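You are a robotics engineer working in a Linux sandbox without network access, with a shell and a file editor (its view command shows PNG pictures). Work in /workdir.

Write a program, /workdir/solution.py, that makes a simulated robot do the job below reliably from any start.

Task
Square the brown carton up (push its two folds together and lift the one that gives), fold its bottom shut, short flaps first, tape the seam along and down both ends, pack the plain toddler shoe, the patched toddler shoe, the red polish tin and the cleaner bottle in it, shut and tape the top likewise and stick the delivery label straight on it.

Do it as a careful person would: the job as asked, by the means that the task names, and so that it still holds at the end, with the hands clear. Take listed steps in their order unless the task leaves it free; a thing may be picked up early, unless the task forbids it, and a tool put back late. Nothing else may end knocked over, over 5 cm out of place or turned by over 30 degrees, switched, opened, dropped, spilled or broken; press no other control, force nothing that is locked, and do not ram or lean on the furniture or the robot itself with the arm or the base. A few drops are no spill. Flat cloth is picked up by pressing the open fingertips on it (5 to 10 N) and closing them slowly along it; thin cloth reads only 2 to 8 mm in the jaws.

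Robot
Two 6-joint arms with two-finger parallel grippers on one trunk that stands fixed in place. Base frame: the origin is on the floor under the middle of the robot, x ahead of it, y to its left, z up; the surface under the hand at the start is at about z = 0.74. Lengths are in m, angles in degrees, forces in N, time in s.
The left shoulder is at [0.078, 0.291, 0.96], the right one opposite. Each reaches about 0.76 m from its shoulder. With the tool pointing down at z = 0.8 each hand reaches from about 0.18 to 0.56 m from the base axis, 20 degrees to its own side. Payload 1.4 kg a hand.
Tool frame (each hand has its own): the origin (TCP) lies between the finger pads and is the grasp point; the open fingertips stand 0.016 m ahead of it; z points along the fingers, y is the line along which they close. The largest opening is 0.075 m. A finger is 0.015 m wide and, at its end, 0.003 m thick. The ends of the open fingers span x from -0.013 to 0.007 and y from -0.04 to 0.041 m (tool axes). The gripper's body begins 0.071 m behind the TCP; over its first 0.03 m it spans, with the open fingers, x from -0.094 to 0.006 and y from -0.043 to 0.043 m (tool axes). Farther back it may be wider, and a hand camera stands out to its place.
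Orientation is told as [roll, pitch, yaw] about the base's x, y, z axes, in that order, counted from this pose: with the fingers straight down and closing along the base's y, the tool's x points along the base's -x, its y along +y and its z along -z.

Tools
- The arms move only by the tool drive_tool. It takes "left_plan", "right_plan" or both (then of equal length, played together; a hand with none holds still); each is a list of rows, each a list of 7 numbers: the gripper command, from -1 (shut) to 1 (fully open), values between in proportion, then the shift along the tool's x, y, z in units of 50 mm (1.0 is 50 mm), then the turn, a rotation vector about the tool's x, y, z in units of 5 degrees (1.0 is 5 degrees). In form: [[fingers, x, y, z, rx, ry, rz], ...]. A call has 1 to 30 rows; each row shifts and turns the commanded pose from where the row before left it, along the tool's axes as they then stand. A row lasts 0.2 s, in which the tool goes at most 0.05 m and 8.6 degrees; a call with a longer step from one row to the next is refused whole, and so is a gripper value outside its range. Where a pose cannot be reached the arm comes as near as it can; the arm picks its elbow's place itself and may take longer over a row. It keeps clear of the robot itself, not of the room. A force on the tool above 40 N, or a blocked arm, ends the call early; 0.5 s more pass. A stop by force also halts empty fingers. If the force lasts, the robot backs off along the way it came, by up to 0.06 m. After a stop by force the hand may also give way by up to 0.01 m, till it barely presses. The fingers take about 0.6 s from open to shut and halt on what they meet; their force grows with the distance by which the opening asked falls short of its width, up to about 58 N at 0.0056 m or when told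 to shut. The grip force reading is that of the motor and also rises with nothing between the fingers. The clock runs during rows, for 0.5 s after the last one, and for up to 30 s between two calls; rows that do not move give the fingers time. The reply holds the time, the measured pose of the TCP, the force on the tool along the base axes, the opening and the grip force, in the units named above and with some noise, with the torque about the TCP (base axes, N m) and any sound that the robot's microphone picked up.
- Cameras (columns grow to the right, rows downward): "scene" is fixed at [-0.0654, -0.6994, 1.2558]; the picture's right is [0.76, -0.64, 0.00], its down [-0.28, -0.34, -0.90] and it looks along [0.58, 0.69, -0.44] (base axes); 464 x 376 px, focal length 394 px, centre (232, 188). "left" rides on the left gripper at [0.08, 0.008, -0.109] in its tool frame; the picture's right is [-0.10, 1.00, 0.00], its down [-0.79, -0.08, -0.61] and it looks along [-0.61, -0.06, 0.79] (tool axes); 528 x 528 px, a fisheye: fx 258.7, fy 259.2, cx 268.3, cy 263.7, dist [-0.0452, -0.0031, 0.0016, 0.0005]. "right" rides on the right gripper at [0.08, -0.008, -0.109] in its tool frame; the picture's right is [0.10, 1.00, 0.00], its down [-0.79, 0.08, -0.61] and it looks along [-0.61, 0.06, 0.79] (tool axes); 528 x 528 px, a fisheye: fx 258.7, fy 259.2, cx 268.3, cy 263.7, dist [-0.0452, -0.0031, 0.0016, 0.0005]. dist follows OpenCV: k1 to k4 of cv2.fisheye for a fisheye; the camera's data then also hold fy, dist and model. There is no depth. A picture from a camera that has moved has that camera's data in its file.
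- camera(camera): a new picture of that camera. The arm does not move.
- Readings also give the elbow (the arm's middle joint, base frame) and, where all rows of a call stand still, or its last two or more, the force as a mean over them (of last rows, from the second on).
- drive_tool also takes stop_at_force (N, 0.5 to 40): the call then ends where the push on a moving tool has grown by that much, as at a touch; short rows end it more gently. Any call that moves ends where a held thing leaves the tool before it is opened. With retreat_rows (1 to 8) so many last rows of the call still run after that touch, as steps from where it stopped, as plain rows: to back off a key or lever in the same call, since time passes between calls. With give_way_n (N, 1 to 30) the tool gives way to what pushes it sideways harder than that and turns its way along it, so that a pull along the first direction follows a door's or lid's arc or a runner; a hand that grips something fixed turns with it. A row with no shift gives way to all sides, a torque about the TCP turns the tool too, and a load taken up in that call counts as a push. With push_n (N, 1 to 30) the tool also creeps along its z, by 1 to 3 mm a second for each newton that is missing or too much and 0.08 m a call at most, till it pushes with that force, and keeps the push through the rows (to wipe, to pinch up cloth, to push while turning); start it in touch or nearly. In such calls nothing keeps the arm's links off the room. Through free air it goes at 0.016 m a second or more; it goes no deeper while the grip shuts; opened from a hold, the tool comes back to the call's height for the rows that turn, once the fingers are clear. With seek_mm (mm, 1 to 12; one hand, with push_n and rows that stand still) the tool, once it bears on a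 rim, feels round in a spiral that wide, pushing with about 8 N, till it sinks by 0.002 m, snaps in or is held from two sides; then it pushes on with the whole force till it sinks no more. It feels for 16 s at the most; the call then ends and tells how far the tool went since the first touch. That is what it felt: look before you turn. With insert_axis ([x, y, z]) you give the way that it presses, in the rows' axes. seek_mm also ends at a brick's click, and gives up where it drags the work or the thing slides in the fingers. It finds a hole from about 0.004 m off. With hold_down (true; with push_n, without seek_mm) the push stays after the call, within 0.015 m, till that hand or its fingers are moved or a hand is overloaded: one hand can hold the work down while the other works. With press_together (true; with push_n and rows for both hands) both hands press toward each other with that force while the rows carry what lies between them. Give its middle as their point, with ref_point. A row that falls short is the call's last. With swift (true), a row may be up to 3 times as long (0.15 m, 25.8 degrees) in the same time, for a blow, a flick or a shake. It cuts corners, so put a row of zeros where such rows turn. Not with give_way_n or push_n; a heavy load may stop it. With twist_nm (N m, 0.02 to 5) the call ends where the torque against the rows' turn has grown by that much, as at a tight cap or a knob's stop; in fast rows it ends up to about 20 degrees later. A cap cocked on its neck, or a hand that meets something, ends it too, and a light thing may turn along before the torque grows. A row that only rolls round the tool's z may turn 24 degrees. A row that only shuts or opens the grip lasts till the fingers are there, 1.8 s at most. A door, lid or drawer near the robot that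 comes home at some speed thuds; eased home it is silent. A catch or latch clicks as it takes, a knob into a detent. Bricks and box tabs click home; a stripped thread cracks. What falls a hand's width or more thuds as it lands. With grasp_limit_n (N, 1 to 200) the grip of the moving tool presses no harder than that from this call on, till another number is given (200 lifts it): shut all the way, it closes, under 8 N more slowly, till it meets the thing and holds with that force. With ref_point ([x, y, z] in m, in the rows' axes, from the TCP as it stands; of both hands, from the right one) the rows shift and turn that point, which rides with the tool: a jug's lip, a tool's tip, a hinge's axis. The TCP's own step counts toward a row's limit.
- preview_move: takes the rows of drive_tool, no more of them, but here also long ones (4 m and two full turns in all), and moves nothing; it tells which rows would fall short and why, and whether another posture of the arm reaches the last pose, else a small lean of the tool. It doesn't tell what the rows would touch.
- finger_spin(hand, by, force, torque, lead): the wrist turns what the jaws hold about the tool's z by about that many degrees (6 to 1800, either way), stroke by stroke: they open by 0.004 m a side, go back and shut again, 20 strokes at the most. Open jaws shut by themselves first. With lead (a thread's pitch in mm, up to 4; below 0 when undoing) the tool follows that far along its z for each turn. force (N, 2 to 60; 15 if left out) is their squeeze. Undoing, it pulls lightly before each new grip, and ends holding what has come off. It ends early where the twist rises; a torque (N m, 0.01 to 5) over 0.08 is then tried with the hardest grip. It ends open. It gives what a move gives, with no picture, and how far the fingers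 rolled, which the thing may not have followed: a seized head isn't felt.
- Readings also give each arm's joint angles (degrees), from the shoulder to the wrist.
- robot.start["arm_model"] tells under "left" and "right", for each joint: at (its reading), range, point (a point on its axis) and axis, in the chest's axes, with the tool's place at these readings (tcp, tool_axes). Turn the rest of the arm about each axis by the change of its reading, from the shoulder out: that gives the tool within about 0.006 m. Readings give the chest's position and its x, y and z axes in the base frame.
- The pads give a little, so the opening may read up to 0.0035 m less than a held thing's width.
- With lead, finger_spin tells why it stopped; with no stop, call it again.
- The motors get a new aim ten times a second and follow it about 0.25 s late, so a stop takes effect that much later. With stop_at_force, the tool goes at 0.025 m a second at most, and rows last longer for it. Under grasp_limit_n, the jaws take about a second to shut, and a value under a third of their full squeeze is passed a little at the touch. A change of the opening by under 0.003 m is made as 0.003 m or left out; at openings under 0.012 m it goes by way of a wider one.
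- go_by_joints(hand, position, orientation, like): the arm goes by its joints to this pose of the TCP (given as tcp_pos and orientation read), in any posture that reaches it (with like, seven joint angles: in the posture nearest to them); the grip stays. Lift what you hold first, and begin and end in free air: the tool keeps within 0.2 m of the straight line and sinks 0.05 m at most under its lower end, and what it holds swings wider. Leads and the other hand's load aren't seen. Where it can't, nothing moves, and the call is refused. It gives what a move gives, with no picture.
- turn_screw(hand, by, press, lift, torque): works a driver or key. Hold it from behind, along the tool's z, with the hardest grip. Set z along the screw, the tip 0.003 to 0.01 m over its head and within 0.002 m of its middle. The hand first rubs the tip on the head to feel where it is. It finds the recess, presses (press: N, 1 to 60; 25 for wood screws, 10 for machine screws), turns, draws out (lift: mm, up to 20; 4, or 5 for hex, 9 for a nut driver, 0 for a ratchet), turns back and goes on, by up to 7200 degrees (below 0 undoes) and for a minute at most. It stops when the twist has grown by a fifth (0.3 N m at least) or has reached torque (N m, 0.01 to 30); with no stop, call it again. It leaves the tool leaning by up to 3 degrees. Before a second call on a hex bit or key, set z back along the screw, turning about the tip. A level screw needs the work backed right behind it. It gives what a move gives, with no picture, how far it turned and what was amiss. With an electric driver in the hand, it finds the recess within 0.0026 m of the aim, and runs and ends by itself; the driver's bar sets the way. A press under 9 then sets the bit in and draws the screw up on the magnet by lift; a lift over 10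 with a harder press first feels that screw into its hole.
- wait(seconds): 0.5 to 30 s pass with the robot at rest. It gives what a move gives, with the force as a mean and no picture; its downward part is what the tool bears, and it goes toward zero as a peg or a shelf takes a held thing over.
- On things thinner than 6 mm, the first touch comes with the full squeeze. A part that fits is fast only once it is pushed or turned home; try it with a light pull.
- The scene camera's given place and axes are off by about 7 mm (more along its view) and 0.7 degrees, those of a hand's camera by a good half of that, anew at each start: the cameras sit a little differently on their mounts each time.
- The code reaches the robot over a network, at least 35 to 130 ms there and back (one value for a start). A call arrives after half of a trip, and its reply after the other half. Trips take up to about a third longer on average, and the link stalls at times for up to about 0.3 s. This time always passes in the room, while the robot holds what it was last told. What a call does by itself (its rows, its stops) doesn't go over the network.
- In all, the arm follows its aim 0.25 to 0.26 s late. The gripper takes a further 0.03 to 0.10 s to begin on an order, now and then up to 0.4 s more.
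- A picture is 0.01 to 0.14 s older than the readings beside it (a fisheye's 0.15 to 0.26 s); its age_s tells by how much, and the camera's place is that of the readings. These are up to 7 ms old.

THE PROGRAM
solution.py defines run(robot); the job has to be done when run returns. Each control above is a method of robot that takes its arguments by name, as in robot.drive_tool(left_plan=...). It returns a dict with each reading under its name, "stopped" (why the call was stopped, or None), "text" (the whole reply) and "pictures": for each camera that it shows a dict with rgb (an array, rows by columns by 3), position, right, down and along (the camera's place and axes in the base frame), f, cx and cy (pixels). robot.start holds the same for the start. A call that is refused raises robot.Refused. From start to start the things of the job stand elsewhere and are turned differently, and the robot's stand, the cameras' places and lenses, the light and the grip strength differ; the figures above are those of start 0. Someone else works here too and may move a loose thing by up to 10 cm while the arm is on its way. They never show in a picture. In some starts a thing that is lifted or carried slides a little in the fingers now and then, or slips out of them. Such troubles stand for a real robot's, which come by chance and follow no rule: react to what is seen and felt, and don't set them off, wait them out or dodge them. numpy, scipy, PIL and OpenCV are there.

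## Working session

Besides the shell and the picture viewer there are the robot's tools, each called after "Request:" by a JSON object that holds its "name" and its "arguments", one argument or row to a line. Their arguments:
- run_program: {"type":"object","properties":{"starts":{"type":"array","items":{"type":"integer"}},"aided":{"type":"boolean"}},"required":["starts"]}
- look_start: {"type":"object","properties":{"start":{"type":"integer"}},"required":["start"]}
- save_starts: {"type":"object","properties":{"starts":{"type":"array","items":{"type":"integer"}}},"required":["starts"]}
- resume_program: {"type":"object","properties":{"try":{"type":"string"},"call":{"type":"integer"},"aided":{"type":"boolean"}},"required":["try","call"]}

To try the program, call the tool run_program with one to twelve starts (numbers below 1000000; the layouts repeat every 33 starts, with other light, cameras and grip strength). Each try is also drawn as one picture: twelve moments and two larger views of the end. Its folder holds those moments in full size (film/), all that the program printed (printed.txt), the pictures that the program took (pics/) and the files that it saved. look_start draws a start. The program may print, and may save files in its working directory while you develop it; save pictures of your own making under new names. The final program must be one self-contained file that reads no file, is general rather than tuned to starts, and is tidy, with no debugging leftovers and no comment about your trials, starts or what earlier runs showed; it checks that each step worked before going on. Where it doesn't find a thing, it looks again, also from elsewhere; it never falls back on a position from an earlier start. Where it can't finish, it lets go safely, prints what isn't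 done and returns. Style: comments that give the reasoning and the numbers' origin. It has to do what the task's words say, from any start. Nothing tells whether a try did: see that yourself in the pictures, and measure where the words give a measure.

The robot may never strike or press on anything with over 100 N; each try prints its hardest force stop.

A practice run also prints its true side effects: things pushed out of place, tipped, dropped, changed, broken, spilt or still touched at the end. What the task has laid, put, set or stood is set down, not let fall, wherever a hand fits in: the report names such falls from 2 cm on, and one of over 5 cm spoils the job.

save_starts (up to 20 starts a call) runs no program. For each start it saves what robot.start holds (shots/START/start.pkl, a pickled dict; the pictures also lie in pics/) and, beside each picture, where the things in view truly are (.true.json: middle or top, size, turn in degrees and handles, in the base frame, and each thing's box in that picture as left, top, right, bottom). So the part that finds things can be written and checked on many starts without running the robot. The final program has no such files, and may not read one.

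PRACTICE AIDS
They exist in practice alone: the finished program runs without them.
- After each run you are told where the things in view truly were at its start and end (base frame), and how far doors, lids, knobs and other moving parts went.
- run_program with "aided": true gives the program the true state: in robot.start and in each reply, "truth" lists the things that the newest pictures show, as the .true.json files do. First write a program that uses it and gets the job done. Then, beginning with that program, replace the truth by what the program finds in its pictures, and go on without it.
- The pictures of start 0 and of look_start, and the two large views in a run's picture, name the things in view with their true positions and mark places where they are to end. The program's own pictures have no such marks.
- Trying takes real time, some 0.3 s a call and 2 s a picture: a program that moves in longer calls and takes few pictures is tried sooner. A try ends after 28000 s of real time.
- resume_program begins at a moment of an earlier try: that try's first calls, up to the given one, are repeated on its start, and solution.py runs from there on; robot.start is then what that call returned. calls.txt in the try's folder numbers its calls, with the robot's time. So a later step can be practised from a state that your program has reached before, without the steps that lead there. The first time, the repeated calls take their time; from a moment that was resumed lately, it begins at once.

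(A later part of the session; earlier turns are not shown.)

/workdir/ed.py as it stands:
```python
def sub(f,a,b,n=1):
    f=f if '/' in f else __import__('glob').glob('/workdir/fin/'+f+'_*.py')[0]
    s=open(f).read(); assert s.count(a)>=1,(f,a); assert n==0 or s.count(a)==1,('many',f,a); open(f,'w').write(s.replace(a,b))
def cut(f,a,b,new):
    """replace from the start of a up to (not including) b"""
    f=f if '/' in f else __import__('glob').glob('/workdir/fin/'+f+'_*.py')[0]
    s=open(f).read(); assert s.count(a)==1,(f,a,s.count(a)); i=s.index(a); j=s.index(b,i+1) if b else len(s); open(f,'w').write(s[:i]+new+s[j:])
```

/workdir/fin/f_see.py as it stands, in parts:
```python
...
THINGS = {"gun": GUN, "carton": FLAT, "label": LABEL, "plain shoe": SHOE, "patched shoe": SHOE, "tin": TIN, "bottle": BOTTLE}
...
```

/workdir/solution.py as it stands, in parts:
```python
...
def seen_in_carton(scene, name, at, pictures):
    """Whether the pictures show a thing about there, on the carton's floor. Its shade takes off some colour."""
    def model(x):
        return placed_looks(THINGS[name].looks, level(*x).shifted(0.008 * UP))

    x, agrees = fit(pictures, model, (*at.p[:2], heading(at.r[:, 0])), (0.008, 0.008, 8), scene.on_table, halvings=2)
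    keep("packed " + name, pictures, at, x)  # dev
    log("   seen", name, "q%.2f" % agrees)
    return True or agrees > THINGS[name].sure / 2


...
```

```bash
cd /workdir && cat fin/f_see.py fin/g_scene.py
```

```text
def table_tint(pictures):
    return np.median(np.vstack([tints(picture)[is_teal(picture)] for picture in pictures]), axis=0)


def sort_colours(picture, table, arms):
    """Gives the picture its map of colours, told from the table's own tint; the robot's arms count as none.

    From the table's tint, greys lie at (0.33, 0), card at (0.52, -0.28), red at (1.2, -0.05) and the
    bottle's cap at (-0.3, -0.55); the limits lie between these.
    """
    u, v = np.moveaxis(tints(picture) - table, -1, 0)
    light = cv2.GaussianBlur(picture.rgb[..., 1].astype(np.float32), (0, 0), 0.7)
    hidden = np.zeros(u.shape, np.uint8)
    away = np.linalg.norm(arms[:, :3] - picture.pose.p, axis=1)
    ahead = (picture.pose.local(arms[:, :3])[:, 2] > 0.2 * away) & (away > 2 * arms[:, 3])
    for at, size in zip(picture.pixels(arms[ahead, :3]), (arms[ahead, 3] + 0.005) / away[ahead] * picture.f[0]):
        cv2.circle(hidden, tuple(at.astype(int).tolist()), int(1.1 * size), 1, -1)
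    lit = picture.rgb.max(axis=-1) > 20
    teal = lit & (u < 0.17) & (abs(v + 0.02) < 0.13)
    red = lit & (u > 0.65) & (v > 0.06 - 0.3 * u)
    brown = lit & (u > 0.36) & (v < -0.17) & ~red
    green = lit & (u < 0.12) & (v < -0.22)
    bare = np.median(light[teal]) if teal.any() else 100
    grey = (abs(u - 0.33) < 0.14) & (abs(v) < 0.17)
    white = grey & (light > 1.35 * bare) & (hidden == 0)
    dark = (light < 1.1 * bare) & (light > 8) & (hidden == 0)
    # Scuffed paint lies on the line from the table's tint toward (0.33, -0.1).
    paint = ndimage.binary_opening(lit & (u < 0.25) & (abs(v + 0.3 * np.maximum(u, 0)) < 0.06) & (hidden == 0), np.ones((3, 3)))
    picture.colours = {"teal": teal, "paint": paint, "red": red, "brown": brown, "green": green, "white": white, "paper": white,
                       "dark": dark, "rest": lit & ~red, "shown": (hidden == 0) & (light > 8)}


# The room's walls are brown and white, too: these colours tell of the carton and the label only where the table is behind.
ONLY_OVER_TABLE = {"brown", "paper"}


class View:
    """One place of a picture as a pinhole camera would see it, so that straight edges are straight."""

    HALF = 110  # pixels

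    def __init__(self, picture, centre, radius, table):
        ray = centre - picture.pose.p
        self.picture, self.pose = picture, Pose(picture.pose.p, tool_axes(ray, picture.pose.r[:, 0]))
        self.f = self.HALF / math.tan(math.asin(min(radius / np.linalg.norm(ray), 0.88)))
        across = (np.arange(2 * self.HALF + 1) - self.HALF) / self.f
        x, y = np.meshgrid(across, across)
        rays = np.stack([x, y, np.ones_like(x)], axis=-1) @ self.pose.r.T
        self.at = picture.pixels(self.pose.p + rays).astype(np.float32)
        self.over_table = table(self.pose.p + rays * (TABLE_Z - self.pose.p[2]) / np.minimum(rays[..., 2:], -1e-3))
        self.maps = {}

    def worth(self, weights):
        """What each pixel tells for a part whose colours count by these weights."""
        if weights not in self.maps:
            self.maps[weights] = sum(weight * (self.over_table if name in ONLY_OVER_TABLE else 1) * cv2.remap(
                self.picture.colours[name].astype(np.float32), self.at[..., 0], self.at[..., 1], cv2.INTER_LINEAR)
                for name, weight in weights).astype(np.float32)
        return self.maps[weights]

    def outline(self, solids):
        mask = np.zeros(self.at.shape[:2], np.uint8)
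        for corners in solids:
            q = self.pose.local(corners)
            at = np.clip(q[:, :2] / np.maximum(q[:, 2:], 0.01) * self.f + self.HALF, -3000, 3000)
            cv2.fillConvexPoly(mask, cv2.convexHull(np.round(16 * at).astype(np.int32)), 1, shift=4)
        return mask

    def score(self, parts):
        total = 0.0
        for solids, weights in parts:
            mask = self.outline(solids)
            total += cv2.mean(self.worth(weights), mask)[0] * cv2.countNonZero(mask)
        return total


def climb(score, start, steps, halvings):
    """Compass search: it copes with a score that counts whole pixels."""
    x, best, steps = np.array(start, float), score(start), np.array(steps, float)
    for _ in range(halvings):
        for _ in range(12):
            before = x
            for move in np.diag(steps)[steps > 0]:
                for sign in (1, -1):
                    value = score(x + sign * move)
                    if value > best:
                        x, best = x + sign * move, value
                        break
            if before is x:
                break
            value = score(2 * x - before)
            if value > best:
                x, best = 2 * x - before, value
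        steps /= 2
    return x, best


def cuboid(xs, ys, zs):
    return np.array(list(itertools.product(xs, ys, zs)), float)


def drum(x, y, radius, zs):
    return np.array([(x + radius * cs(a)[0], y + radius * cs(a)[1], z) for a in range(0, 360, 20) for z in zs])


def mirrored(points):
    return np.array([(x, side * y, z) for x, y, z in points for side in (1, -1)])


def level(x, y, turn):
    return Pose((x, y, TABLE_Z), rot_z(turn))


def counts(**weights):
    return tuple(weights.items())


# A thing, in its own frame (on the table, under its middle); all sizes were measured in the pictures.
# looks: parts, each a list of convex solids and the weights that the colours count by inside their outline.
# spot: the colour, height and size by which it is first spotted; turns: those to try; sure: the least agreement.
# bulk: boxes round it, each its middle and half its size.
Thing = collections.namedtuple("Thing", "looks spot turns sure bulk")
SHOE = Thing([([mirrored([(-0.072, 0.008, 0.003), (-0.058, 0.021, 0.003), (0.025, 0.0275, 0.003), (0.055, 0.024, 0.003),
                          (0.072, 0.009, 0.005), (0.06, 0.014, 0.018), (0.025, 0.018, 0.026), (-0.005, 0.006, 0.04),
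                          (-0.055, 0.017, 0.039), (-0.068, 0.006, 0.042)])], counts(red=1, teal=-1)),
              # The opening, which is not red, tells the heel from the toe.
              ([mirrored([(-0.06, 0.005, 0.039), (-0.048, 0.012, 0.037), (-0.025, 0.012, 0.035)])], counts(red=-2))],
             ("red", 0.025, 0.06), range(0, 360, 45), 0.36, [((0, 0, 0.021), (0.072, 0.028, 0.021))])
TIN = Thing([([drum(0, 0, 0.029, (0, 0.024))], counts(red=2, teal=-1)), ([drum(0, 0, 0.04, (0, 0.024))], counts(red=-1))],
            ("red", 0.02, 0.05), (0,), 0.5, [((0, 0, 0.012), (0.029, 0.029, 0.012))])
BOTTLE = Thing([([drum(0, 0, 0.019, (0, 0.058))], counts(white=0.3, green=0.3, teal=-0.6)),
                ([drum(0, 0, 0.012, (0.072, 0.089))], counts(green=2, teal=-1))],
               ("green", 0.082, 0.025), (0,), 0.3, [((0, 0, 0.0445), (0.019, 0.019, 0.0445))])
# The label lies on its feeder with its free end (-x) toward the robot.
FEEDER_TOP = 0.075
LABEL = Thing([([cuboid((-0.057, 0.057), (-0.038, 0.038), (FEEDER_TOP,))], counts(paper=1.6, dark=-0.7)),
               ([cuboid((-0.07, 0.072), (-0.053, 0.053), (FEEDER_TOP,))], counts(paper=-0.6))],
              ("white", FEEDER_TOP, 0.09), (-40, 0, 40), 0.4, [((0.027, 0, 0.037), (0.06, 0.06, 0.037))])
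# The tape gun lies on its side; its frame is under the handle, with x toward the nose.
GUN = Thing([([cuboid((-0.0595, 0.07), (-0.011, 0.011), (0.012, 0.046)), drum(0.125, 0.026, 0.038, (0.056,))], counts(red=1, teal=-1)),
             ([drum(0.125, 0.026, 0.055, (0.006, 0.054)), drum(0.235, -0.035, 0.0125, (0.004, 0.054))], counts(teal=-1))],
            ("red", 0.05, 0.06), range(-60, 121, 30), 0.55,
            [((0.005, 0, 0.029), (0.065, 0.012, 0.018)), ((0.125, 0.026, 0.029), (0.05, 0.055, 0.029)), ((0.21, -0.025, 0.029), (0.038, 0.023, 0.029))])
HUB = [([drum(0.125, 0.026, 0.038, (0.056,))], counts(red=2, rest=-1)), ([drum(0.125, 0.026, 0.052, (0.056,))], counts(red=-1))]
# The flat carton, with x along its walls to the robot's right. Its bottom flaps face the robot.
FLAT = Thing([([cuboid((-0.206, 0.206), (-0.1405, 0.1405), (0, 0.008))], counts(brown=1, teal=-1))],
             ("brown", 0.005, 0.25), (-120, -90, -60), 0.6, [((0, 0, 0.007), (0.207, 0.141, 0.007))])
THINGS = {"gun": GUN, "carton": FLAT, "label": LABEL, "plain shoe": SHOE, "patched shoe": SHOE, "tin": TIN, "bottle": BOTTLE}
GOODS = ("plain shoe", "patched shoe", "tin", "bottle")


def placed_looks(looks, pose):
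    return [([pose.at(solid) for solid in solids], weights) for solids, weights in looks]


def bulk_blocks(thing, pose):
    return [(pose @ Pose(middle), np.array(half)) for middle, half in thing.bulk]


def bulk_balls(thing, pose):
    return np.vstack([block_balls(*block) for block in bulk_blocks(thing, pose)])


# The squared carton: creases 240 by 170 mm apart, walls 111 mm high, long flaps 85 and short ones 79 mm, board 4 mm.
# Its frame lies amid the walls, with x along the long walls (to the robot's left) and y toward the robot.
LONG, SHORT, WALL, FLAP = 0.12, 0.085, 0.0555, 0.085
OUTSIDE = vec(0.124, 0.089)
OPEN, HALF_SHUT, SHUT = "open", "short flaps in", "shut"


class Carton:
    """The squared carton: where it is, whether it lies on a long wall, and how its two ends are."""

    def __init__(self, place, lying, lower, upper, shear=None):
        if shear is None:  # the shut bottom holds the walls 2 degrees off square
            shear = -2.0 if lower == SHUT else 2.0 if upper == SHUT else 0.0
        self.place, self.lying, self.lower, self.upper, self.shear = np.array(place, float), lying, lower, upper, shear
        self.below, self.above = (WALL + (0.0025 if end == SHUT else FLAP + 0.001) for end in (lower, upper))

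    def frame(self):
        """On the table under the walls' middle."""
        return level(*self.place)

    def walls(self):
        """The walls' frame. When it lies, its upper end faces the robot."""
        if self.lying:
            return self.frame() @ Pose((0, 0, 0.004 + SHORT * cs(self.shear)[0]), rot(vec(1, 0, 0), -90))
        return self.frame() @ Pose((0, 0, self.below))

    def height(self):
        return self.below + self.above

    def block(self):
        half = vec(OUTSIDE[0] + abs(SHORT * cs(self.shear)[1]), OUTSIDE[1], self.height() / 2)
        return self.walls() @ Pose((0, 0, (self.above - self.below) / 2)), half

    def looks(self):
        def plate(xs, ys, zs):
            corners = cuboid(xs, ys, zs)
            return corners + np.outer(corners[:, 1], (-cs(self.shear)[1], cs(self.shear)[0] - 1, 0))
        x, y = OUTSIDE
        ends = [-self.below + 0.006 * (self.lower == OPEN), self.above - 0.006 if self.upper == OPEN else WALL]
        solids = [plate((0.001 - LONG, LONG - 0.001), (side * y, side * SHORT), (-self.below, self.above)) for side in (1, -1)]
        solids += [plate((side * x, side * LONG), (0.002 - SHORT, SHORT - 0.002), ends) for side in (1, -1)]
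        solids += [plate((-LONG, LONG), (-y, y), (z,)) for z, end in ((-self.below, self.lower), (self.above, self.upper)) if end == SHUT]
        if self.upper == HALF_SHUT:
            solids += [plate((side * x, side * 0.043), (-SHORT, SHORT), (WALL,)) for side in (1, -1)]
        # Card that shows round the outline counts against it.
        round_it = plate((-x - 0.03, x + 0.03), (-y - 0.03, y + 0.03), (-self.below - 0.03, self.above + 0.03))
        return placed_looks([(solids, counts(brown=2, teal=-1, white=-1)), ([round_it], counts(brown=-1))], self.walls())

    def at(self, x):
        """The same carton at other numbers: its place, and its shear if there is a fourth."""
        return Carton(x[:3], self.lying, self.lower, self.upper, *x[3:])


def fit(pictures, model, guess, steps, table, leeway=0.03, most=3, halvings=6):
    """Moves a model till it covers its colours best, in the pictures that show the place best.

    Returns its numbers and how well they agree: 1 where all of its outline has the right colour.
    """
    corners = np.vstack(model(guess)[0][0])
    centre = (corners.min(axis=0) + corners.max(axis=0)) / 2
    radius = max(np.linalg.norm(solid - centre, axis=1).max() for solids, _ in model(guess) for solid in solids) + leeway

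    def shows(picture):
        at = picture.pixels(np.vstack([corners, centre]))
        inside = np.linalg.norm(at - picture.c, axis=1) < 250
        column, row = np.clip(at.astype(int), 0, np.array(picture.rgb.shape[:2]) - 1).T
        ray = centre - picture.pose.p
        return np.mean(inside & picture.colours["shown"][row, column]) ** 2 * -ray[2] / (ray @ ray)

    views = [View(picture, centre, radius, table) for picture in sorted(pictures, key=shows)[-most:] if shows(picture) > 0.1]
    if not views:
        return np.array(guess, float), 0.0
    areas = []  # what can't be told does not count against the model, up to half of it
    for view in views:
        solids, weights = model(guess)[0]
        mask, told = view.outline(solids), view.worth(counts(shown=1)) * (view.over_table if ONLY_OVER_TABLE & dict(weights).keys() else 1)
        areas.append(max(cv2.countNonZero(mask), 1) * max(0.5, cv2.mean(told, mask)[0]))

    def score(x):
        parts = model(x)
        return np.mean([view.score(parts) / area for view, area in zip(views, areas)])

    return climb(score, guess, steps, halvings)


def spots(pictures, colour, height, size):
    """Places where most pictures show a patch of a colour at this height, the likeliest first."""
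    grid = table_grid(0.005) + height * UP
    votes, seen = 0.0, 0.5
    for picture in pictures:
        near = np.linalg.norm(grid - picture.pose.p, axis=-1) < 0.65
        shown = near * picture.sample(picture.colours["shown"].astype(np.float32), grid)
        votes, seen = votes + shown * picture.sample(picture.colours[colour].astype(np.float32), grid), seen + shown
    share = ndimage.gaussian_filter(votes / seen, size / 0.015) - ndimage.gaussian_filter(votes / seen, size / 0.006)
    peaks = (share == ndimage.maximum_filter(share, int(size / 0.005) | 1)) & (share > 0.05)
    return grid[peaks][np.argsort(-share[peaks])]


# Views for the first look round: the place looked at (x, y), from how far, how steeply down, swung by how much off
# the line from the shoulder, and rolled by how much. They cover the table, and differ enough in every joint to
# tell the arms' errors apart.
SURVEY = {"left": [(0.35, 0.25, 0.34, 85, 25, -40), (0.5, 0.15, 0.28, 85, 50, -40), (0.6, 0.05, 0.34, 40, 50, 0),
                   (0.45, -0.1, 0.4, 40, 50, -40), (0.4, 0.1, 0.4, 40, -25, -40), (0.35, 0.1, 0.28, 85, -50, 0),
                   (0.55, -0.1, 0.34, 60, -50, 40), (0.55, 0.2, 0.34, 60, -50, 40), (0.56, 0.33, 0.34, 65, 25, 0)],
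          "right": [(0.6, -0.05, 0.34, 40, 50, 0), (0.4, -0.55, 0.34, 40, 50, 0), (0.6, -0.55, 0.4, 40, 25, -40),
                    (0.5, -0.5, 0.28, 85, 50, -40), (0.35, -0.5, 0.4, 60, 25, 40), (0.45, -0.15, 0.28, 72, -25, 0),
                    (0.6, -0.35, 0.4, 40, -50, 40), (0.45, -0.4, 0.4, 40, -25, -40)]}
CELL = 0.005  # of the table's map


def view_pose(hand, target, distance, down, swing, roll=0.0):
    """The hand's pose whose camera has the target 14 degrees above its picture's middle, clear of the fingers."""
    out = rot_z(swing) @ unit((target - arm_base(hand)) * vec(1, 1, 0))
    ray = out * cs(down)[0] - UP * cs(down)[1]
    c, s = cs(down - 14 + 37.6)  # the camera looks 37.6 degrees off the fingers' line
    r = rot(ray, roll) @ tool_axes(out * c - UP * s, -out * s - UP * c)
    return Pose(target - distance * ray - r @ vec(0.08, 0.008 * SIDE[hand], -0.109), r)


def wall_at(y):
    return Pose((0.5, y + 0.5, 1)), vec(2, 0.5, 1)


class Scene:
    """What the hands' cameras have found out about the table and the things on it."""

    def __init__(self, rig):
        self.rig, self.places, self.tint = rig, {}, {}
        self.carton = None  # once it is squared
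        self.outcomes = []  # while it is being turned over: how it may lie if it is dropped
        self.free = np.ones(table_grid(CELL).shape[:2], bool)  # table without clutter
        self.edge, self.back = 0.0, MAP_X[1]  # the table's near edge, and the foot of the instruction card
        self.ends = MAP_Y  # the table's right and left end
        self.held = {h: None for h in HANDS}  # a thing's name and the grip on it
        self.home = self.rest = None  # where the gun was found, and where it lies meanwhile
        self.jammed = False  # whether a long flap has barred the short ones
        self.hold = None  # where the carton was when the left hand took hold of its flaps

    def spot(self, x, y, turn, from_edge, from_end=0.0):
        """A work place. With no turn given it points at the left shoulder."""
        x, y = max(x, self.edge + from_edge), max(y, self.ends[0] + from_end)
        return level(x, y, heading(arm_base("left") - vec(x, y, 0)) if turn is None else turn)

    def on_table(self, points):
        cells = np.round((points[..., :2] - (MAP_X[0], MAP_Y[0])) / CELL).astype(int)
        inside = np.clip(cells, 0, np.array(self.free.shape) - 1)
        return self.free[inside[..., 0], inside[..., 1]] & np.all(cells == inside, axis=-1)

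    def survey(self):
        rig, shots, arms = self.rig, [], []
        rig.blocks["unseen things"] = (Pose((0.5, 0, TABLE_Z)), vec(1, 1, 0.095))
        rig.blocks["wall"] = wall_at(0.41)  # it can be no nearer than the robot's stand lets it
        rig.blocks["unseen back"] = (Pose((0.9, 0, TABLE_Z)), vec(0.22, 1, 0.4))

        def shoot(hand):
            picture = rig.picture(hand)
            shots.append((hand, rig.joints(hand), picture))
            arms.append(np.vstack([rig.balls(h) for h in HANDS]))

        for h in HANDS:
            shoot(h)
        rig.park(*HANDS)
        for h in HANDS:
            for x, y, *how in SURVEY[h]:
                rig.travel(h, view_pose(h, vec(x, y, TABLE_Z), *how))
                shoot(h)
            rig.park(h)
        rig.arms = calibrate(shots, {h: rig.arms[h].mount for h in HANDS})
        self.tint = {h: table_tint([picture for hand, _, picture in shots if hand == h]) for h in HANDS}
        pictures = [picture for _, _, picture in shots]
        for (h, _, picture), balls in zip(shots, arms):
            sort_colours(picture, self.tint[h], balls)
        self.map_table(pictures)
        del rig.blocks["unseen things"], rig.blocks["unseen back"]

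    def map_table(self, pictures):
        """The table is where any picture shows its paint; what else stands on it is clutter to keep clear of."""
        grid, blocks = table_grid(CELL), self.rig.blocks
        x, y = grid[..., 0], grid[..., 1]
        bare = np.any([picture.sample(picture.colours["paint"].astype(np.uint8), grid)
                       * (np.linalg.norm(grid - picture.pose.p, axis=-1) < 0.75) for picture in pictures], axis=0)
        bare = ndimage.binary_opening(ndimage.binary_closing(bare, np.ones((4, 4))), np.ones((3, 3)))
        columns = np.flatnonzero(bare.sum(axis=0) > 15)
        self.edge, self.ends = np.median(x[bare[:, columns].argmax(axis=0), 0]), y[0, columns[[0, -1]]]
        self.free = (x >= self.edge) & (x <= x[bare.sum(axis=1) > 30].max()) & (y >= self.ends[0]) & (y <= self.ends[1])
        clutter = self.free & ~bare
        blocks["wall"] = wall_at(max(self.ends[1] + 0.045, 0.41))  # it stands 6 cm from the table's left end

        def find(*names):
            for name in names:
                for block, half in bulk_blocks(THINGS[name], self.locate(name, "left" if names[0] == "label" else "right", pictures)):
                    # A thing also hides the table beside it, the more the higher it is.
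                    clutter[np.all(abs(block.local(grid)[..., :2]) < half[:2] + 0.012 + 2 * half[2], axis=-1)] = False

        # The instruction card is the one wide thing behind the carton. It leans back by 30 degrees.
        find("gun", "carton")
        wide = ndimage.binary_opening(clutter & (abs(y + 0.17) < 0.3) & (x > self.edge + 0.3), np.ones((4, 30)))
        if wide.any():
            self.back = x[wide].min()
            low, high = np.percentile(y[wide & (x < self.back + 0.08)], (0, 100))
            foot = Pose((self.back, (low + high) / 2, TABLE_Z), rot(vec(0, 1, 0), 29))
            blocks["instructions"] = (foot @ Pose((0.1, 0, 0.1)), vec(0.1, (high - low) / 2, 0.23))
            self.free &= (x < self.back) | (y < low) | (y > high)
            log("   card", self.back.round(3), round(low, 2), round(high, 2))
        find("label", *GOODS)
        # The patch is a tan cap on the toe.
        shoes, toe = [self.places[name] for name in GOODS[:2]], cuboid((0.054, 0.06, 0.066), (-0.006, 0, 0.006), (0.018,))
        shoes.sort(key=lambda at: sum(p.sample(np.float32(p.colours["brown"]), level(*at).at(toe)[None]).sum() for p in pictures))
        for name, place in zip(GOODS, shoes):
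            self.put(name, place)
        pieces, count = ndimage.label(ndimage.binary_opening(clutter & self.free, np.ones((7, 7))))
        for n in range(1, count + 1):
            middle, size, turn = cv2.minAreaRect(grid[pieces == n][:, :2].astype(np.float32))
            blocks[f"clutter {n}"] = (level(*middle, turn), vec(size[0] / 2 + 0.005, size[1] / 2 + 0.005, 0.11))
            log("   clutter", np.round(middle, 2), np.round(size, 2))
        self.free &= ~ndimage.binary_dilation(pieces > 0, iterations=2)
        log("   edge", self.edge.round(3), "ends", self.ends)

    def look(self, hand):
        picture = self.rig.picture(hand)
        sort_colours(picture, self.tint[hand], np.vstack([self.rig.balls(h) for h in HANDS]))
        return picture

    def views(self, hand, target, distance, down):
        """Pictures of a place, one after the other, each from a new side."""
        rig, used = self.rig, []
        options = itertools.product((1, 1.2, 1.45, 1.7, 2.1), (0, -12, 12, -24, -34), (0, 25, -25, 50, -50))
        for farther, steeper, swing in sorted(options, key=lambda o: 60 * o[0] + abs(o[1]) + 0.4 * abs(o[2])):
            pose = view_pose(hand, target, distance * farther, down + steeper, swing)
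            if margin(hand, pose) < 5 or any(np.linalg.norm(pose.p - p) < 0.1 for p in used):
                continue
            balls = rig.balls(hand, pose)
            if min(rig.room(balls), gap_between(balls, rig.balls(OTHER[hand]))) > 0.03:
                used.append(pose.p)
                try:
                    rig.travel(hand, pose)
                except Trouble:
                    continue
                yield self.look(hand)

    def put(self, name, place):
        self.places[name] = vec(place[0], place[1], wrap(place[2]))
        for i, block in enumerate(bulk_blocks(THINGS[name], level(*place))):
            self.rig.blocks[f"{name} {i}"] = block

    def remove(self, name):
        """The thing has left the table, or is about to."""
        self.rig.blocks = {key: block for key, block in self.rig.blocks.items() if not key.startswith(name)}

    def search(self, name, pictures):
        """Looks for a thing in the pictures: first where it was, then all over. Notes its place if it is found."""
        thing = THINGS[name]
        colour, height, size = thing.spot
        steps = vec(size / 5, size / 5, 10 * (len(thing.turns) > 1))

        def fitted(guess, **how):
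            return fit(pictures, lambda x: placed_looks(thing.looks, level(*x)), guess, steps, self.on_table, **how)

        place, agrees = fitted(self.places[name]) if name in self.places else (None, 0)
        if agrees < thing.sure or np.linalg.norm((place - self.places[name])[:2]) > 0.015:
            others = [block for key, block in self.rig.blocks.items() if key.startswith(tuple(THINGS)) and not key.startswith(name)]
            # The goods and the label lie on the carton's left. Far right there is red clutter.
            seen = [at[:2] for at in spots(pictures, colour, height, size)
                    if self.on_table(at) and (name in ("gun", "carton") or at[1] > -0.3)
                    and all(np.any(abs(block.local(at)[:2]) > half[:2]) for block, half in others)]
            middle = np.array(thing.bulk[len(thing.bulk) // 2][0])
            tries = [fitted((*(at - (rot_z(turn) @ middle)[:2]), turn), leeway=0.05, halvings=3) for at in seen[:8] for turn in thing.turns]
            if tries:
                place, agrees = max(fitted(max(tries, key=lambda t: t[1])[0]), (place, agrees), key=lambda t: t[1])
        if len(pictures) < 6: keep(name, pictures, self.places.get(name), place)  # dev
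        log("   search", name, compare(name, place), "q%.2f" % agrees)
        if agrees >= thing.sure:
            self.put(name, place)
        return agrees >= thing.sure

    def locate(self, name, hand, pictures=()):
        """Finds a thing in the pictures, or else in new ones: of where it was, then of the whole table."""
        def more():
            if name in self.places:
                middle = level(*self.places[name]).at(THINGS[name].bulk[len(THINGS[name].bulk) // 2][0])
                yield from itertools.islice(self.views(hand, middle, 0.15 + 1.2 * THINGS[name].spot[2], 68), 2)
            for h in (hand, OTHER[hand]):
                self.rig.park(OTHER[h])
                for x, y in ((0.4, 0.0), (0.6, 0.05), (0.55, 0.3 * SIDE[h]), (0.35, 0.3 * SIDE[h]), (0.45, 0.55 * SIDE[h])):
                    yield from itertools.islice(self.views(h, vec(x, y - 0.1 * (h == "right"), TABLE_Z), 0.32, 60), 1)

        if not (pictures and self.search(name, pictures)):
            pictures = []
            for picture in more():
                pictures.append(picture)
                if self.search(name, pictures):
                    break
            else:
                raise Trouble(f"the {name} is not to be seen")
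            if len(pictures) > 2:
                self.rig.park(OTHER[hand])
        return level(*self.places[name])

    def set_carton(self, carton):
        self.remove("carton")
        self.carton, self.rig.blocks["carton"] = carton, carton.block()

    def carton_pictures(self, *hands):
        """Two pictures of the carton, low enough to show where it meets the table."""
        pictures = []
        for h in hands:
            pictures += itertools.islice(self.views(h, self.carton.block()[0].p - 0.03 * UP, 0.36, 45), 2 // len(hands))
        return pictures

    def fit_carton(self, pictures, carton, shear_step=0.0):
        x = (*carton.place, carton.shear)
        for steps in ((0.02, 0.02, 6, 0), (0.006, 0.006, 2, shear_step)):
            x, agrees = fit(pictures, lambda x: carton.at(x).looks(), x, steps, self.on_table, leeway=0.04, most=4, halvings=4)
        return carton.at(x), agrees

    def locate_carton(self, *hands, shear_step=0.0):
        """Fits the carton where it should be; failing that, from guesses all round and with new pictures."""
        pictures = self.carton_pictures(*hands)
        carton, agrees = max((self.fit_carton(pictures, c, shear_step) for c in (self.carton, *self.outcomes)), key=lambda f: f[1])
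        for _ in range(2):
            if agrees < 0.8:
                guesses = itertools.product((-0.07, 0, 0.07), (-0.07, 0, 0.07), (-25, 0, 25))
                carton, agrees = max((self.fit_carton(pictures, carton.at(carton.place + by), shear_step) for by in guesses), key=lambda f: f[1])
                self.set_carton(carton)
                pictures = self.carton_pictures(*hands)
                carton, agrees = self.fit_carton(pictures, carton, shear_step)
        self.set_carton(carton)
        keep("carton", pictures, carton, vec(*carton.place, carton.shear))  # dev
        log("   carton", compare("box", carton), "shear %.0f q%.2f" % (carton.shear, agrees))
        if agrees < 0.8:
            raise Trouble("the carton does not look as it should")
        self.outcomes = []
        return carton
```

```bash
cd /workdir && cat go.py dryall.sh sum.sh ctx.sh lg.sh && ls st runs | tail -60
```

```text
# go.py [run call] [until=N] [halt=0] [dry=0] [end=file]: build the development program, and dry-run it when it resumes
import sys,glob,pickle,subprocess
opt=dict(a.split('=') for a in sys.argv[1:] if '=' in a); pos=[a for a in sys.argv[1:] if '=' not in a]; R=None
if pos:
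    run=sorted(glob.glob('runs/'+pos[0]+'*'))[0]; S=pickle.load(open(run+'/states.pkl','rb'))
    R=[v for v in S.values() if v[1]==int(pos[1])][int(opt.get('nth',0))]; print(run,'call',R[0])
src=''.join(open(f).read() for f in sorted(glob.glob('fin/[a-z]_*.py')))+open('dev/spy.py').read()
if 'end' in opt: src+=open(opt['end']).read()
src+='UNTIL = %s\nHALT = %s\nRESUME = %r\n'%(opt.get('until',-1),opt.get('halt',1),R)
open('solution.py','w').write(src); compile(src,'solution.py','exec')
if R and opt.get('dry','1')=='1': subprocess.run('python3 dry.py',shell=True)
#!/bin/bash
cd /workdir; ls ${@:-st/*.pkl} | xargs -P2 -n1 python3 dry.py | sort -n | cut -c1-230
#!/bin/bash
# sum.sh runprefix: troubles, moves and end checks of each start
cd /workdir; for r in runs/$1*; do echo "$r $(grep '^==' $r/log.txt | tail -1 | cut -c1-50)"; awk '/^==/{n=$2} /TROUBLE|MOVED|^   tape|^   label|!.*(thud|leant|crack)/{print n": "$0}' $r/log.txt | sed -E 's/  +/ /g; s/\b0\././g; s/[LR]\[[^!]*//; s/; the commanded pose is now the measured one//; s/ wall \[.*//' | cut -c1-${W:-170}; done
#!/bin/bash
# ctx.sh run pattern [lines before] [after]: the calls round the first match
cd /workdir; r=$(ls -d runs/$1* | tail -1); grep -vE "^#[0-9]+ cam" $r/log.txt | grep -m1 -B${3:-6} -A${4:-0} -E "$2" | sed -E 's/  +/ /g; s/\b0\././g; s/; the commanded pose is now the measured one//; s/\(the readings are from after the stop\)//; s/out of reach, approached as far as the arm can//' | cut -c1-${W:-230}; echo
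#!/bin/bash
# lg.sh [run] [first step] [last step]: compact log; A=1 shows every call
r=$(ls -d runs/${1:-}* | tail -n 1); echo $r
awk -v a=${2:-0} -v b=${3:-99} '/^==/{n=$2} n>=a&&n<=b' $r/log.txt | { [ -n "$A" ] && cat || grep -vE '^#[0-9]+( [LR]\[[^!]*| cam [a-z]+ *|)$'; } | sed -E 's/  +/ /g; s/heard: //; s/\b0\././g' | grep -vE "${X:-^zzz}" | cut -c1-${W:-190}
094_start3
094_start4
094_start5
094_start6
095_start3
096_start3
097_start1
097_start4
097_start6
097_start7
097_start8
097_start9
098_start9
099_start10
099_start11
099_start12
099_start13
099_start14
099_start15
099_start16
099_start17
099_start18
099_start19
100_start13
101_start12
101_start13
101_start18
101_start19
101_start20
101_start21
101_start22
101_start23
101_start24
101_start25
101_start3
101_start9

st:
0.pkl
1.pkl
10.pkl
11.pkl
12.pkl
13.pkl
14.pkl
15.pkl
16.pkl
17.pkl
18.pkl
19.pkl
2.pkl
21.pkl
3.pkl
31.pkl
4.pkl
5.pkl
6.pkl
7.pkl
8.pkl
9.pkl
```

```bash
cd /workdir && python3 - <<'E'
from ed import *
sub('h','return True or agrees > THINGS[name].sure / 2','return agrees > THINGS[name].sure / 2')
E
python3 go.py && ./dryall.sh st/{0,12}.pkl; python3 go.py 101_start3 9 until=10 dry=0; cat fin/d_rig.py
```

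```text
0 dry to step 24 19s over 20r:9.3 near {} 
12 dry to step 24 20s over 20r:11.3 near {} 
runs/101_start3 call 224


def give_under(hand, q, point, force):
    """Degrees by which each joint yields to a force on a point (tool frame) of the hand."""
    if not force.any():
        return np.zeros(6)
    here = tool_pose(hand, q).at(point)
    levers = [(tool_pose(hand, q + 0.01 * step).at(point) - here) / math.radians(0.01) for step in np.eye(6)]
    return np.degrees(np.array(levers) @ force / JOINT_STIFFNESS)


def find_way(start, end, free):
    """Joint postures from start to end with free straight legs between them: two random trees, then short cuts."""
    if free(start, end):
        return [start, end]
    chance = np.random.default_rng(0)
    trees = [[[start]], [[end]]]  # each branch is the way from its root
    for turn in range(600):
        mine, theirs = trees[turn % 2], trees[1 - turn % 2]
        shares = chance.dirichlet((1, 1, 1))
        aim = shares @ [start, end, RAISED] + chance.normal(size=6) * (5 + turn / 15)
        aim = np.clip(aim, JOINT_LO + vec(6, 6, 30, 6, 6, 6), JOINT_HI - 6)
        branch = min(mine, key=lambda way: np.abs((way[-1] - aim) * SWEEP).sum())
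        aim = branch[-1] + (aim - branch[-1]) * chance.uniform(0.2, 1)
        if not free(branch[-1], aim):
            continue
        mine.append(branch + [aim])
        for facing in sorted(theirs, key=lambda way: np.abs((way[-1] - aim) * SWEEP).sum())[:2]:
            if free(aim, facing[-1]):
                way = (mine[-1] + facing[::-1])[::-1 if turn % 2 else 1]
                short = [0]
                while short[-1] < len(way) - 1:
                    short.append(next(i for i in range(len(way) - 1, short[-1], -1)
                                      if i == short[-1] + 1 or free(way[short[-1]], way[i])))
                return [way[i] for i in short]
    return None


OTHER = {"left": "right", "right": "left"}
SWEEP = np.radians(vec(0.55, 0.55, 0.45, 0.28, 0.2, 0.12))  # m that the hand goes, at most, for a degree of each joint
RAISED = vec(0, 0, 60, 60, 90, 0)  # a posture with the hand high over the table
JOINT_STIFFNESS = vec(300, 1000, 1000, 13, 16, 11)  # N m / rad: torque readings over the joints' lag
PARKED = {"left": tool_pose("left", vec(0, -10, 75, 70, 90, 0)),  # out of the other hand's way and of its pictures
          "right": tool_pose("right", vec(-10, -10, 75, 70, 90, 0))}
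# A fingertip's middle and its corners: at the foot of the ramp, and at the end of the straight edge.
FINGERTIP, RAMP_END, EDGE_END = vec(-0.004, 0, 0.016), vec(-0.008, 0, 0.016), vec(0.001, 0, 0.016)

# What a hand holds, in the tool frame: its shape, its weight in N and middle, and the point that it pushes with.
Load = collections.namedtuple("Load", "balls weight middle point", defaults=(np.zeros((0, 4)), 0.0, FINGERTIP, FINGERTIP))
NO_LOAD = Load()


class Rig:
    """Moves the hands through true poses: the arms' errors and their give are taken out on the way."""

    def __init__(self, robot):
        self.robot, self.reply = robot, robot.start
        self.aim = {h: self.read_pose(h) for h in HANDS}  # what the controller was last told, as it reads it
        self.arms = {h: Arm(h, self.aim[h].inverse() @ Picture(robot.start["pictures"][h]).pose) for h in HANDS}
        self.goal = {h: self.pose(h) for h in HANDS}
        self.adrift = {h: False for h in HANDS}
        self.trim = {h: np.zeros(6) for h in HANDS}
        self.grip = {h: 1.0 for h in HANDS}
        self.load = {h: NO_LOAD for h in HANDS}
        self.heard = collections.Counter()
        self.blocks = {"table": (Pose((0.5, 0, TABLE_Z - 0.1)), vec(2, 2, 0.1)),  # what travel keeps clear of
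                       "stand": (Pose((-0.04, 0, 0.765)), vec(0.203, 0.465, 0.1)),  # as preview_move tells it
                       **{h + " shoulder": (Pose(arm_base(h)), vec(0.06, 0.06, 0.07)) for h in HANDS}}

    def read_pose(self, hand):
        return Pose(self.reply[hand + "_tcp_pos"], from_rpy(self.reply[hand + "_orientation"]))

    def joints(self, hand):
        """The joint readings; the pose reading has more digits, so it is used where it can be."""
        q = joints_for(hand, self.read_pose(hand))
        return np.delete(self.reply[hand + "_joint angles"], 2) if q is None else q

    def pose(self, hand):
        """Where the hand truly is."""
        return self.arms[hand].pose(self.joints(hand))

    def opening(self, hand):
        return self.reply[hand + "_opening"]

    def wait(self, seconds):
        self.reply = self.robot.wait(seconds=seconds)

    def picture(self, hand):
        self.wait(0.5)  # a picture is up to 0.26 s old, and the hand has to be at rest by then
        picture = Picture(self.robot.camera(camera=hand)["pictures"][hand])
        picture.pose = self.pose(hand) @ self.arms[hand].mount
        return picture

    def _command(self, hand, goal):
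        q, load = self.arms[hand].readings(goal), self.load[hand]
        if q is not None:
            q = q + self.trim[hand] + give_under(hand, q, load.middle, load.weight * UP) + give_under(hand, q, load.point, goal.push)
        if q is None or max(np.max(JOINT_LO - q), np.max(q - JOINT_HI)) > 8:
            raise Trouble(f"the {hand} hand cannot reach {np.round(goal.p, 3)}")
        # A few degrees beyond a wrist stop: keep the TCP's place and give up that much of the turn.
        place, low, high = tool_pose(hand, q).p, JOINT_LO + 0.3, JOINT_HI - 0.3
        for _ in range(6):
            if np.all((low <= q) & (q <= high)):
                break
            near = joints_for(hand, Pose(place, tool_pose(hand, np.clip(q, low, high)).r))
            q = q if near is None else near
        return tool_pose(hand, np.clip(q, low, high))

    def move(self, speed=0.15, spin=35.0, rest=0, **named):
        """Drives one hand or both through lists of poses, in step; other names go to drive_tool."""
        paths = {h: named.pop(h) for h in HANDS if h in named}
        paths = {h: [self.goal[h]] + ([p] if isinstance(p, Pose) else list(p)) for h, p in paths.items()}
        legs = max(len(p) for p in paths.values()) - 1
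        for path in paths.values():
            path += [path[-1]] * (legs + 1 - len(path))
        seconds = [max(max(np.linalg.norm(p[i + 1].p - p[i].p) / speed,
                           np.linalg.norm(turn_between(p[i].r, p[i + 1].r)) / spin,
                           np.linalg.norm(p[i + 1].push - p[i].push) / 10.0) for p in paths.values()) + 1e-6
                   for i in range(legs)]
        clock = np.concatenate([[0], np.cumsum(seconds)])
        places = np.interp(np.linspace(0, clock[-1], int(clock[-1] / 0.2) + 2)[1:], clock, np.arange(legs + 1))
        legs_at = np.minimum(places.astype(int), legs - 1)
        aims = {h: [self._command(h, path[i].toward(path[i + 1], s - i)) for i, s in zip(legs_at, places)]
                for h, path in paths.items()}
        for h, path in paths.items():
            aims[h] += [aims[h][-1]] * rest
            self.goal[h] = path[-1]
        self._play(aims, named)

    def _play(self, aims, options):
        """Sends the aims as rows. Any stop is trouble."""
        rows = {h: [] for h in aims}
        for i in range(len(next(iter(aims.values())))):
            # A row may go 50 mm and 8.6 degrees; longer ones are split, for both hands alike.
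            pairs = {h: (steps[i - 1] if i else self.aim[h], steps[i]) for h, steps in aims.items()}
            parts = 1 + int(max(max(np.linalg.norm(b.p - a.p) / 0.049, np.linalg.norm(turn_between(a.r, b.r)) / 8.4)
                                for a, b in pairs.values()))
            for h, (a, b) in pairs.items():
                rows[h] += [a.toward(b, (k + 1) / parts) for k in range(parts)]
        for first in range(0, len(next(iter(rows.values()))), 30):
            plans = {}
            for h, steps in rows.items():
                plans[h + "_plan"] = []
                for step in steps[first:first + 30]:
                    was = self.aim[h]
                    plans[h + "_plan"].append([self.grip[h], *(was.local(step.p) / 0.05).tolist(),
                                               *(turn_between(was.r, step.r) / 5).tolist()])
                    self.aim[h] = step
            self.reply = self.robot.drive_tool(**plans, **options)
            self.heard.update(re.findall(r"\b(rip|snap|thud)\b", self.reply["text"]))
            why = self.reply["stopped"] or ("a row fell short" if "short" in self.reply["text"] else None)
            if why:
                # The controller has taken about the places that both hands got to as their new aims.
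                self.aim = {h: self.read_pose(h) for h in HANDS}
                self.goal = {h: self.pose(h) for h in HANDS}
                self.adrift = {h: True for h in HANDS}
                if "robot's body" in self.reply["text"]:
                    self.blocks["stand"][1][:] += 0.01
                raise Trouble(f"a move was stopped: {why}")

    def balls(self, hand, pose=None, opening=None):
        opening = (self.grip[hand] + 1) * 0.0375 if opening is None else opening
        return balls_at(hand, joints_for(hand, pose or self.goal[hand]), opening, self.load[hand].balls)

    def room(self, balls, *but):
        """The least gap between the balls and the known things, but for those whose names begin so."""
        return min(gap_to_block(balls, *block) for name, block in self.blocks.items() if not name.startswith(but))

    def ease(self, hand, poses, opening, *but):
        """1 where the empty hand has 12 degrees to its joint stops and 15 mm of room in all these poses; 0 for none."""
        ease = min(1, margin(hand, *poses) / 12)
        for pose in poses:
            if ease > 0:
                balls = hand_balls(hand, pose, opening)
                ease = min(ease, self.room(balls, "table", *but) / 0.015, gap_to_block(balls, *self.blocks["table"]) / 0.002)
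        return ease

    def travel(self, hand, goal, speed=0.21):
        """Free travel by the joints, round the known things and the other arm."""
        self.anchor(hand)
        other, opening = self.balls(OTHER[hand]), (self.grip[hand] + 1) * 0.0375

        def gaps(q):
            balls = balls_at(hand, q, opening, self.load[hand].balls)
            return balls[0, :3], vec(gap_between(balls, other), *(gap_to_block(balls, *b) for b in self.blocks.values()))

        def clear(q):
            # Near either end less room will do, but it has to grow with the distance from there.
            tip, have = gaps(q)
            need = [gap - 0.003 + 0.3 * np.linalg.norm(tip - place) for place, gap in at_ends]
            return np.all(have >= np.minimum(room, np.min(need, axis=0)))

        def free(a, b):
            shares = np.linspace(0, 1, 2 + int(np.abs((b - a) * SWEEP).sum() / 0.02))[1:]
            return all(clear(a + (b - a) * k) for k in shares[np.argsort(abs(shares - 0.5))])

        self.trim[hand] = np.zeros(6)
        ends = [joints_for(hand, pose) for pose in (self.goal[hand], goal)]
        if ends[0] is None or ends[1] is None:
            raise Trouble(f"the {hand} hand cannot reach {np.round(goal.p, 3)}")
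        at_ends = [gaps(q) for q in ends]
        for room in (0.03, 0.018):
            way = find_way(*ends, free)
            if way:
                break
        else:
            raise Trouble(f"the {hand} hand finds no free way to {np.round(goal.p, 3)}")
        poses = [tool_pose(hand, a + (b - a) * k) for a, b in zip(way, way[1:])
                 for k in np.linspace(0, 1, 2 + int(np.abs(b - a).max() / 5))[1:]]
        self.move(speed=speed, spin=speed * 180, **{hand: poses})

    def approach(self, left, right):
        """Brings both hands in, one after the other."""
        self.park("left")
        self.travel("right", right)
        self.travel("left", left)

    def park(self, *hands):
        for h in hands:
            if np.linalg.norm(self.goal[h].p - PARKED[h].p) > 0.01:
                self.travel(h, PARKED[h])

    def anchor(self, hand):
        """In free air, after a stop: make the controller's aim known again, for rows only tell steps from it."""
        if self.adrift[hand]:
            read = self.read_pose(hand)
            self.reply = self.robot.go_by_joints(hand=hand, position=read.p.tolist(), orientation=to_rpy(read.r).tolist())
            self.aim[hand], self.goal[hand], self.adrift[hand] = read, self.pose(hand), False

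    def settle(self, *hands):
        """In free air: lead the joints by what friction and sag have left them short of the goal."""
        for h in hands:
            miss = self.arms[h].readings(self.goal[h]) - self.joints(h)
            self.trim[h] = np.clip(self.trim[h] + 0.8 * miss, -4, 4)
        self.move(**{h: self.goal[h] for h in hands})

    def fingers(self, rows=3, force=200, **openings):
        """Sets the openings (in m; 0 shuts) of one hand or both, and the most that they squeeze with."""
        for h, opening in openings.items():
            self.grip[h] = float(np.clip(opening / 0.0375 - 1, -1, 1))
        self._play({h: [self.aim[h]] * rows for h in openings}, {"grasp_limit_n": force})
```

Request:
{"name": "resume_program", "arguments": {
  "try": "101_start3",
  "call": 224,
  "aided": true
}}

```text
start 3: the program ran to its end; ended at 416 s after 22 calls; force stops 0; side effects: parcel back bottom is still touched; parcel front bottom is still touched; parcel gun is still touched; picture: runs/102_start3/film.png
truly, at the start (base frame, m): brown carton middle [0.362, -0.032, 0.742], turned -62.0 degrees; plain toddler shoe middle [0.4, 0.362, 0.761], turned 168.0 degrees; brown carton inside top [0.318, -0.054, 0.828], turned -62.0 degrees; patched toddler shoe middle [0.335, 0.174, 0.761], turned -91.0 degrees; red polish tin middle [0.54, 0.156, 0.752], turned -107.0 degrees; cleaner bottle middle [0.636, 0.057, 0.784], turned 96.0 degrees; delivery label middle [0.498, 0.285, 0.815], turned -96.0 degrees; brown carton left bottom flap middle [0.262, -0.044, 0.749], turned to 0.0 degrees (shut 90.0, open 0.0); brown carton front bottom flap middle [0.275, -0.077, 0.742], turned to 0.0 degrees (shut 90.0, open 0.0);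 brown carton left wall middle [0.346, 0.0, 0.749], turned to 2.0 degrees (shut 90.0, open 0.0); brown carton left top flap middle [0.43, 0.044, 0.749], turned to 0.0 degrees (shut 90.0, open 0.0); brown carton back bottom flap middle [0.353, -0.228, 0.752], turned to 0.0 degrees (shut 90.0, open 0.0); brown carton front top flap middle [0.45, 0.014, 0.742], turned to 0.0 degrees (shut 90.0, open 0.0); brown carton back wall middle [0.441, -0.182, 0.752], turned to 178.0 degrees (shut 90.0, open 0.0); brown carton right bottom flap middle [0.373, -0.257, 0.745], turned to -0.0 degrees (shut 90.0, open 0.0); brown carton right wall middle [0.457, -0.213, 0.745], turned to 2.0 degrees (shut 90.0, open 0.0)
truly, at the end (base frame, m): brown carton middle [0.363, -0.184, 0.881], turned -48.0 degrees; plain toddler shoe middle [0.4, 0.362, 0.761], turned 168.0 degrees; brown carton inside top [0.428, -0.126, 0.931], turned -48.0 degrees; patched toddler shoe middle [0.335, 0.174, 0.761], turned -91.0 degrees; cleaner bottle middle [0.636, 0.057, 0.784], turned 96.0 degrees; delivery label middle [0.498, 0.285, 0.815], turned -96.0 degrees; brown carton left bottom flap middle [0.374, -0.064, 0.931], turned to 93.1 degrees (shut 90.0, open 0.0); brown carton back bottom flap middle [0.456, -0.092, 0.937], turned to 90.3 degrees (shut 90.0, open 0.0); brown carton front bottom flap middle [0.395, -0.155, 0.937], turned to 90.3 degrees (shut 90.0, open 0.0); red tape gun middle [0.6, -0.243, 1.027], turned 68.0 degrees; brown carton left wall middle [0.344, -0.033, 0.881], turned to 92.1 degrees (shut 90.0, open 0.0); brown carton back wall middle [0.488, -0.063, 0.881], turned to 87.9 degrees (shut 90.0, open 0.0); brown carton right bottom flap middle [0.477, -0.183, 0.933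], turned to 90.0 degrees (shut 90.0, open 0.0); brown carton left top flap middle [0.344, -0.033, 0.786], turned to 0.0 degrees (shut 90.0, open 0.0); brown carton right wall middle [0.507, -0.214, 0.881], turned to 92.1 degrees (shut 90.0, open 0.0); brown carton front top flap middle [0.364, -0.183, 0.783], turned to 1.9 degrees (shut 90.0, open 0.0)
truly, parts that move: brown carton left bottom flap turns from 90 (shut) to 0 (open) degrees: 0 at the start, 0 to 152.7 on the way, 93.1 at the end; brown carton front bottom flap turns from 90 (shut) to 0 (open) degrees: 0 at the start, -2.3 to 90.3 on the way, 90.3 at the end; brown carton left wall turns from 90 (shut) to 0 (open) degrees: 2 at the start, 2 to 135 on the way, 92.1 at the end; brown carton left top flap turns from 90 (shut) to 0 (open) degrees: 0 at the start, 0 to 0 on the way, 0 at the end; brown carton back bottom flap turns from 90 (shut) to 0 (open) degrees: 0 at the start, -10.3 to 90.3 on the way, 90.3 at the end; brown carton front top flap turns from 90 (shut) to 0 (open) degrees: 0 at the start, -0.9 to 1.9 on the way, 1.9 at the end; brown carton back wall turns from 90 (shut) to 0 (open) degrees: 178 at the start, 45 to 178 on the way, 87.9 at the end; brown carton right bottom flap turns from 90 (shut) to 0 (open) degrees: -0 at the start, -0 to 146 on the way, 90 at the end
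Trying to tape the bottom: the carton does not stand firm against the roller
```

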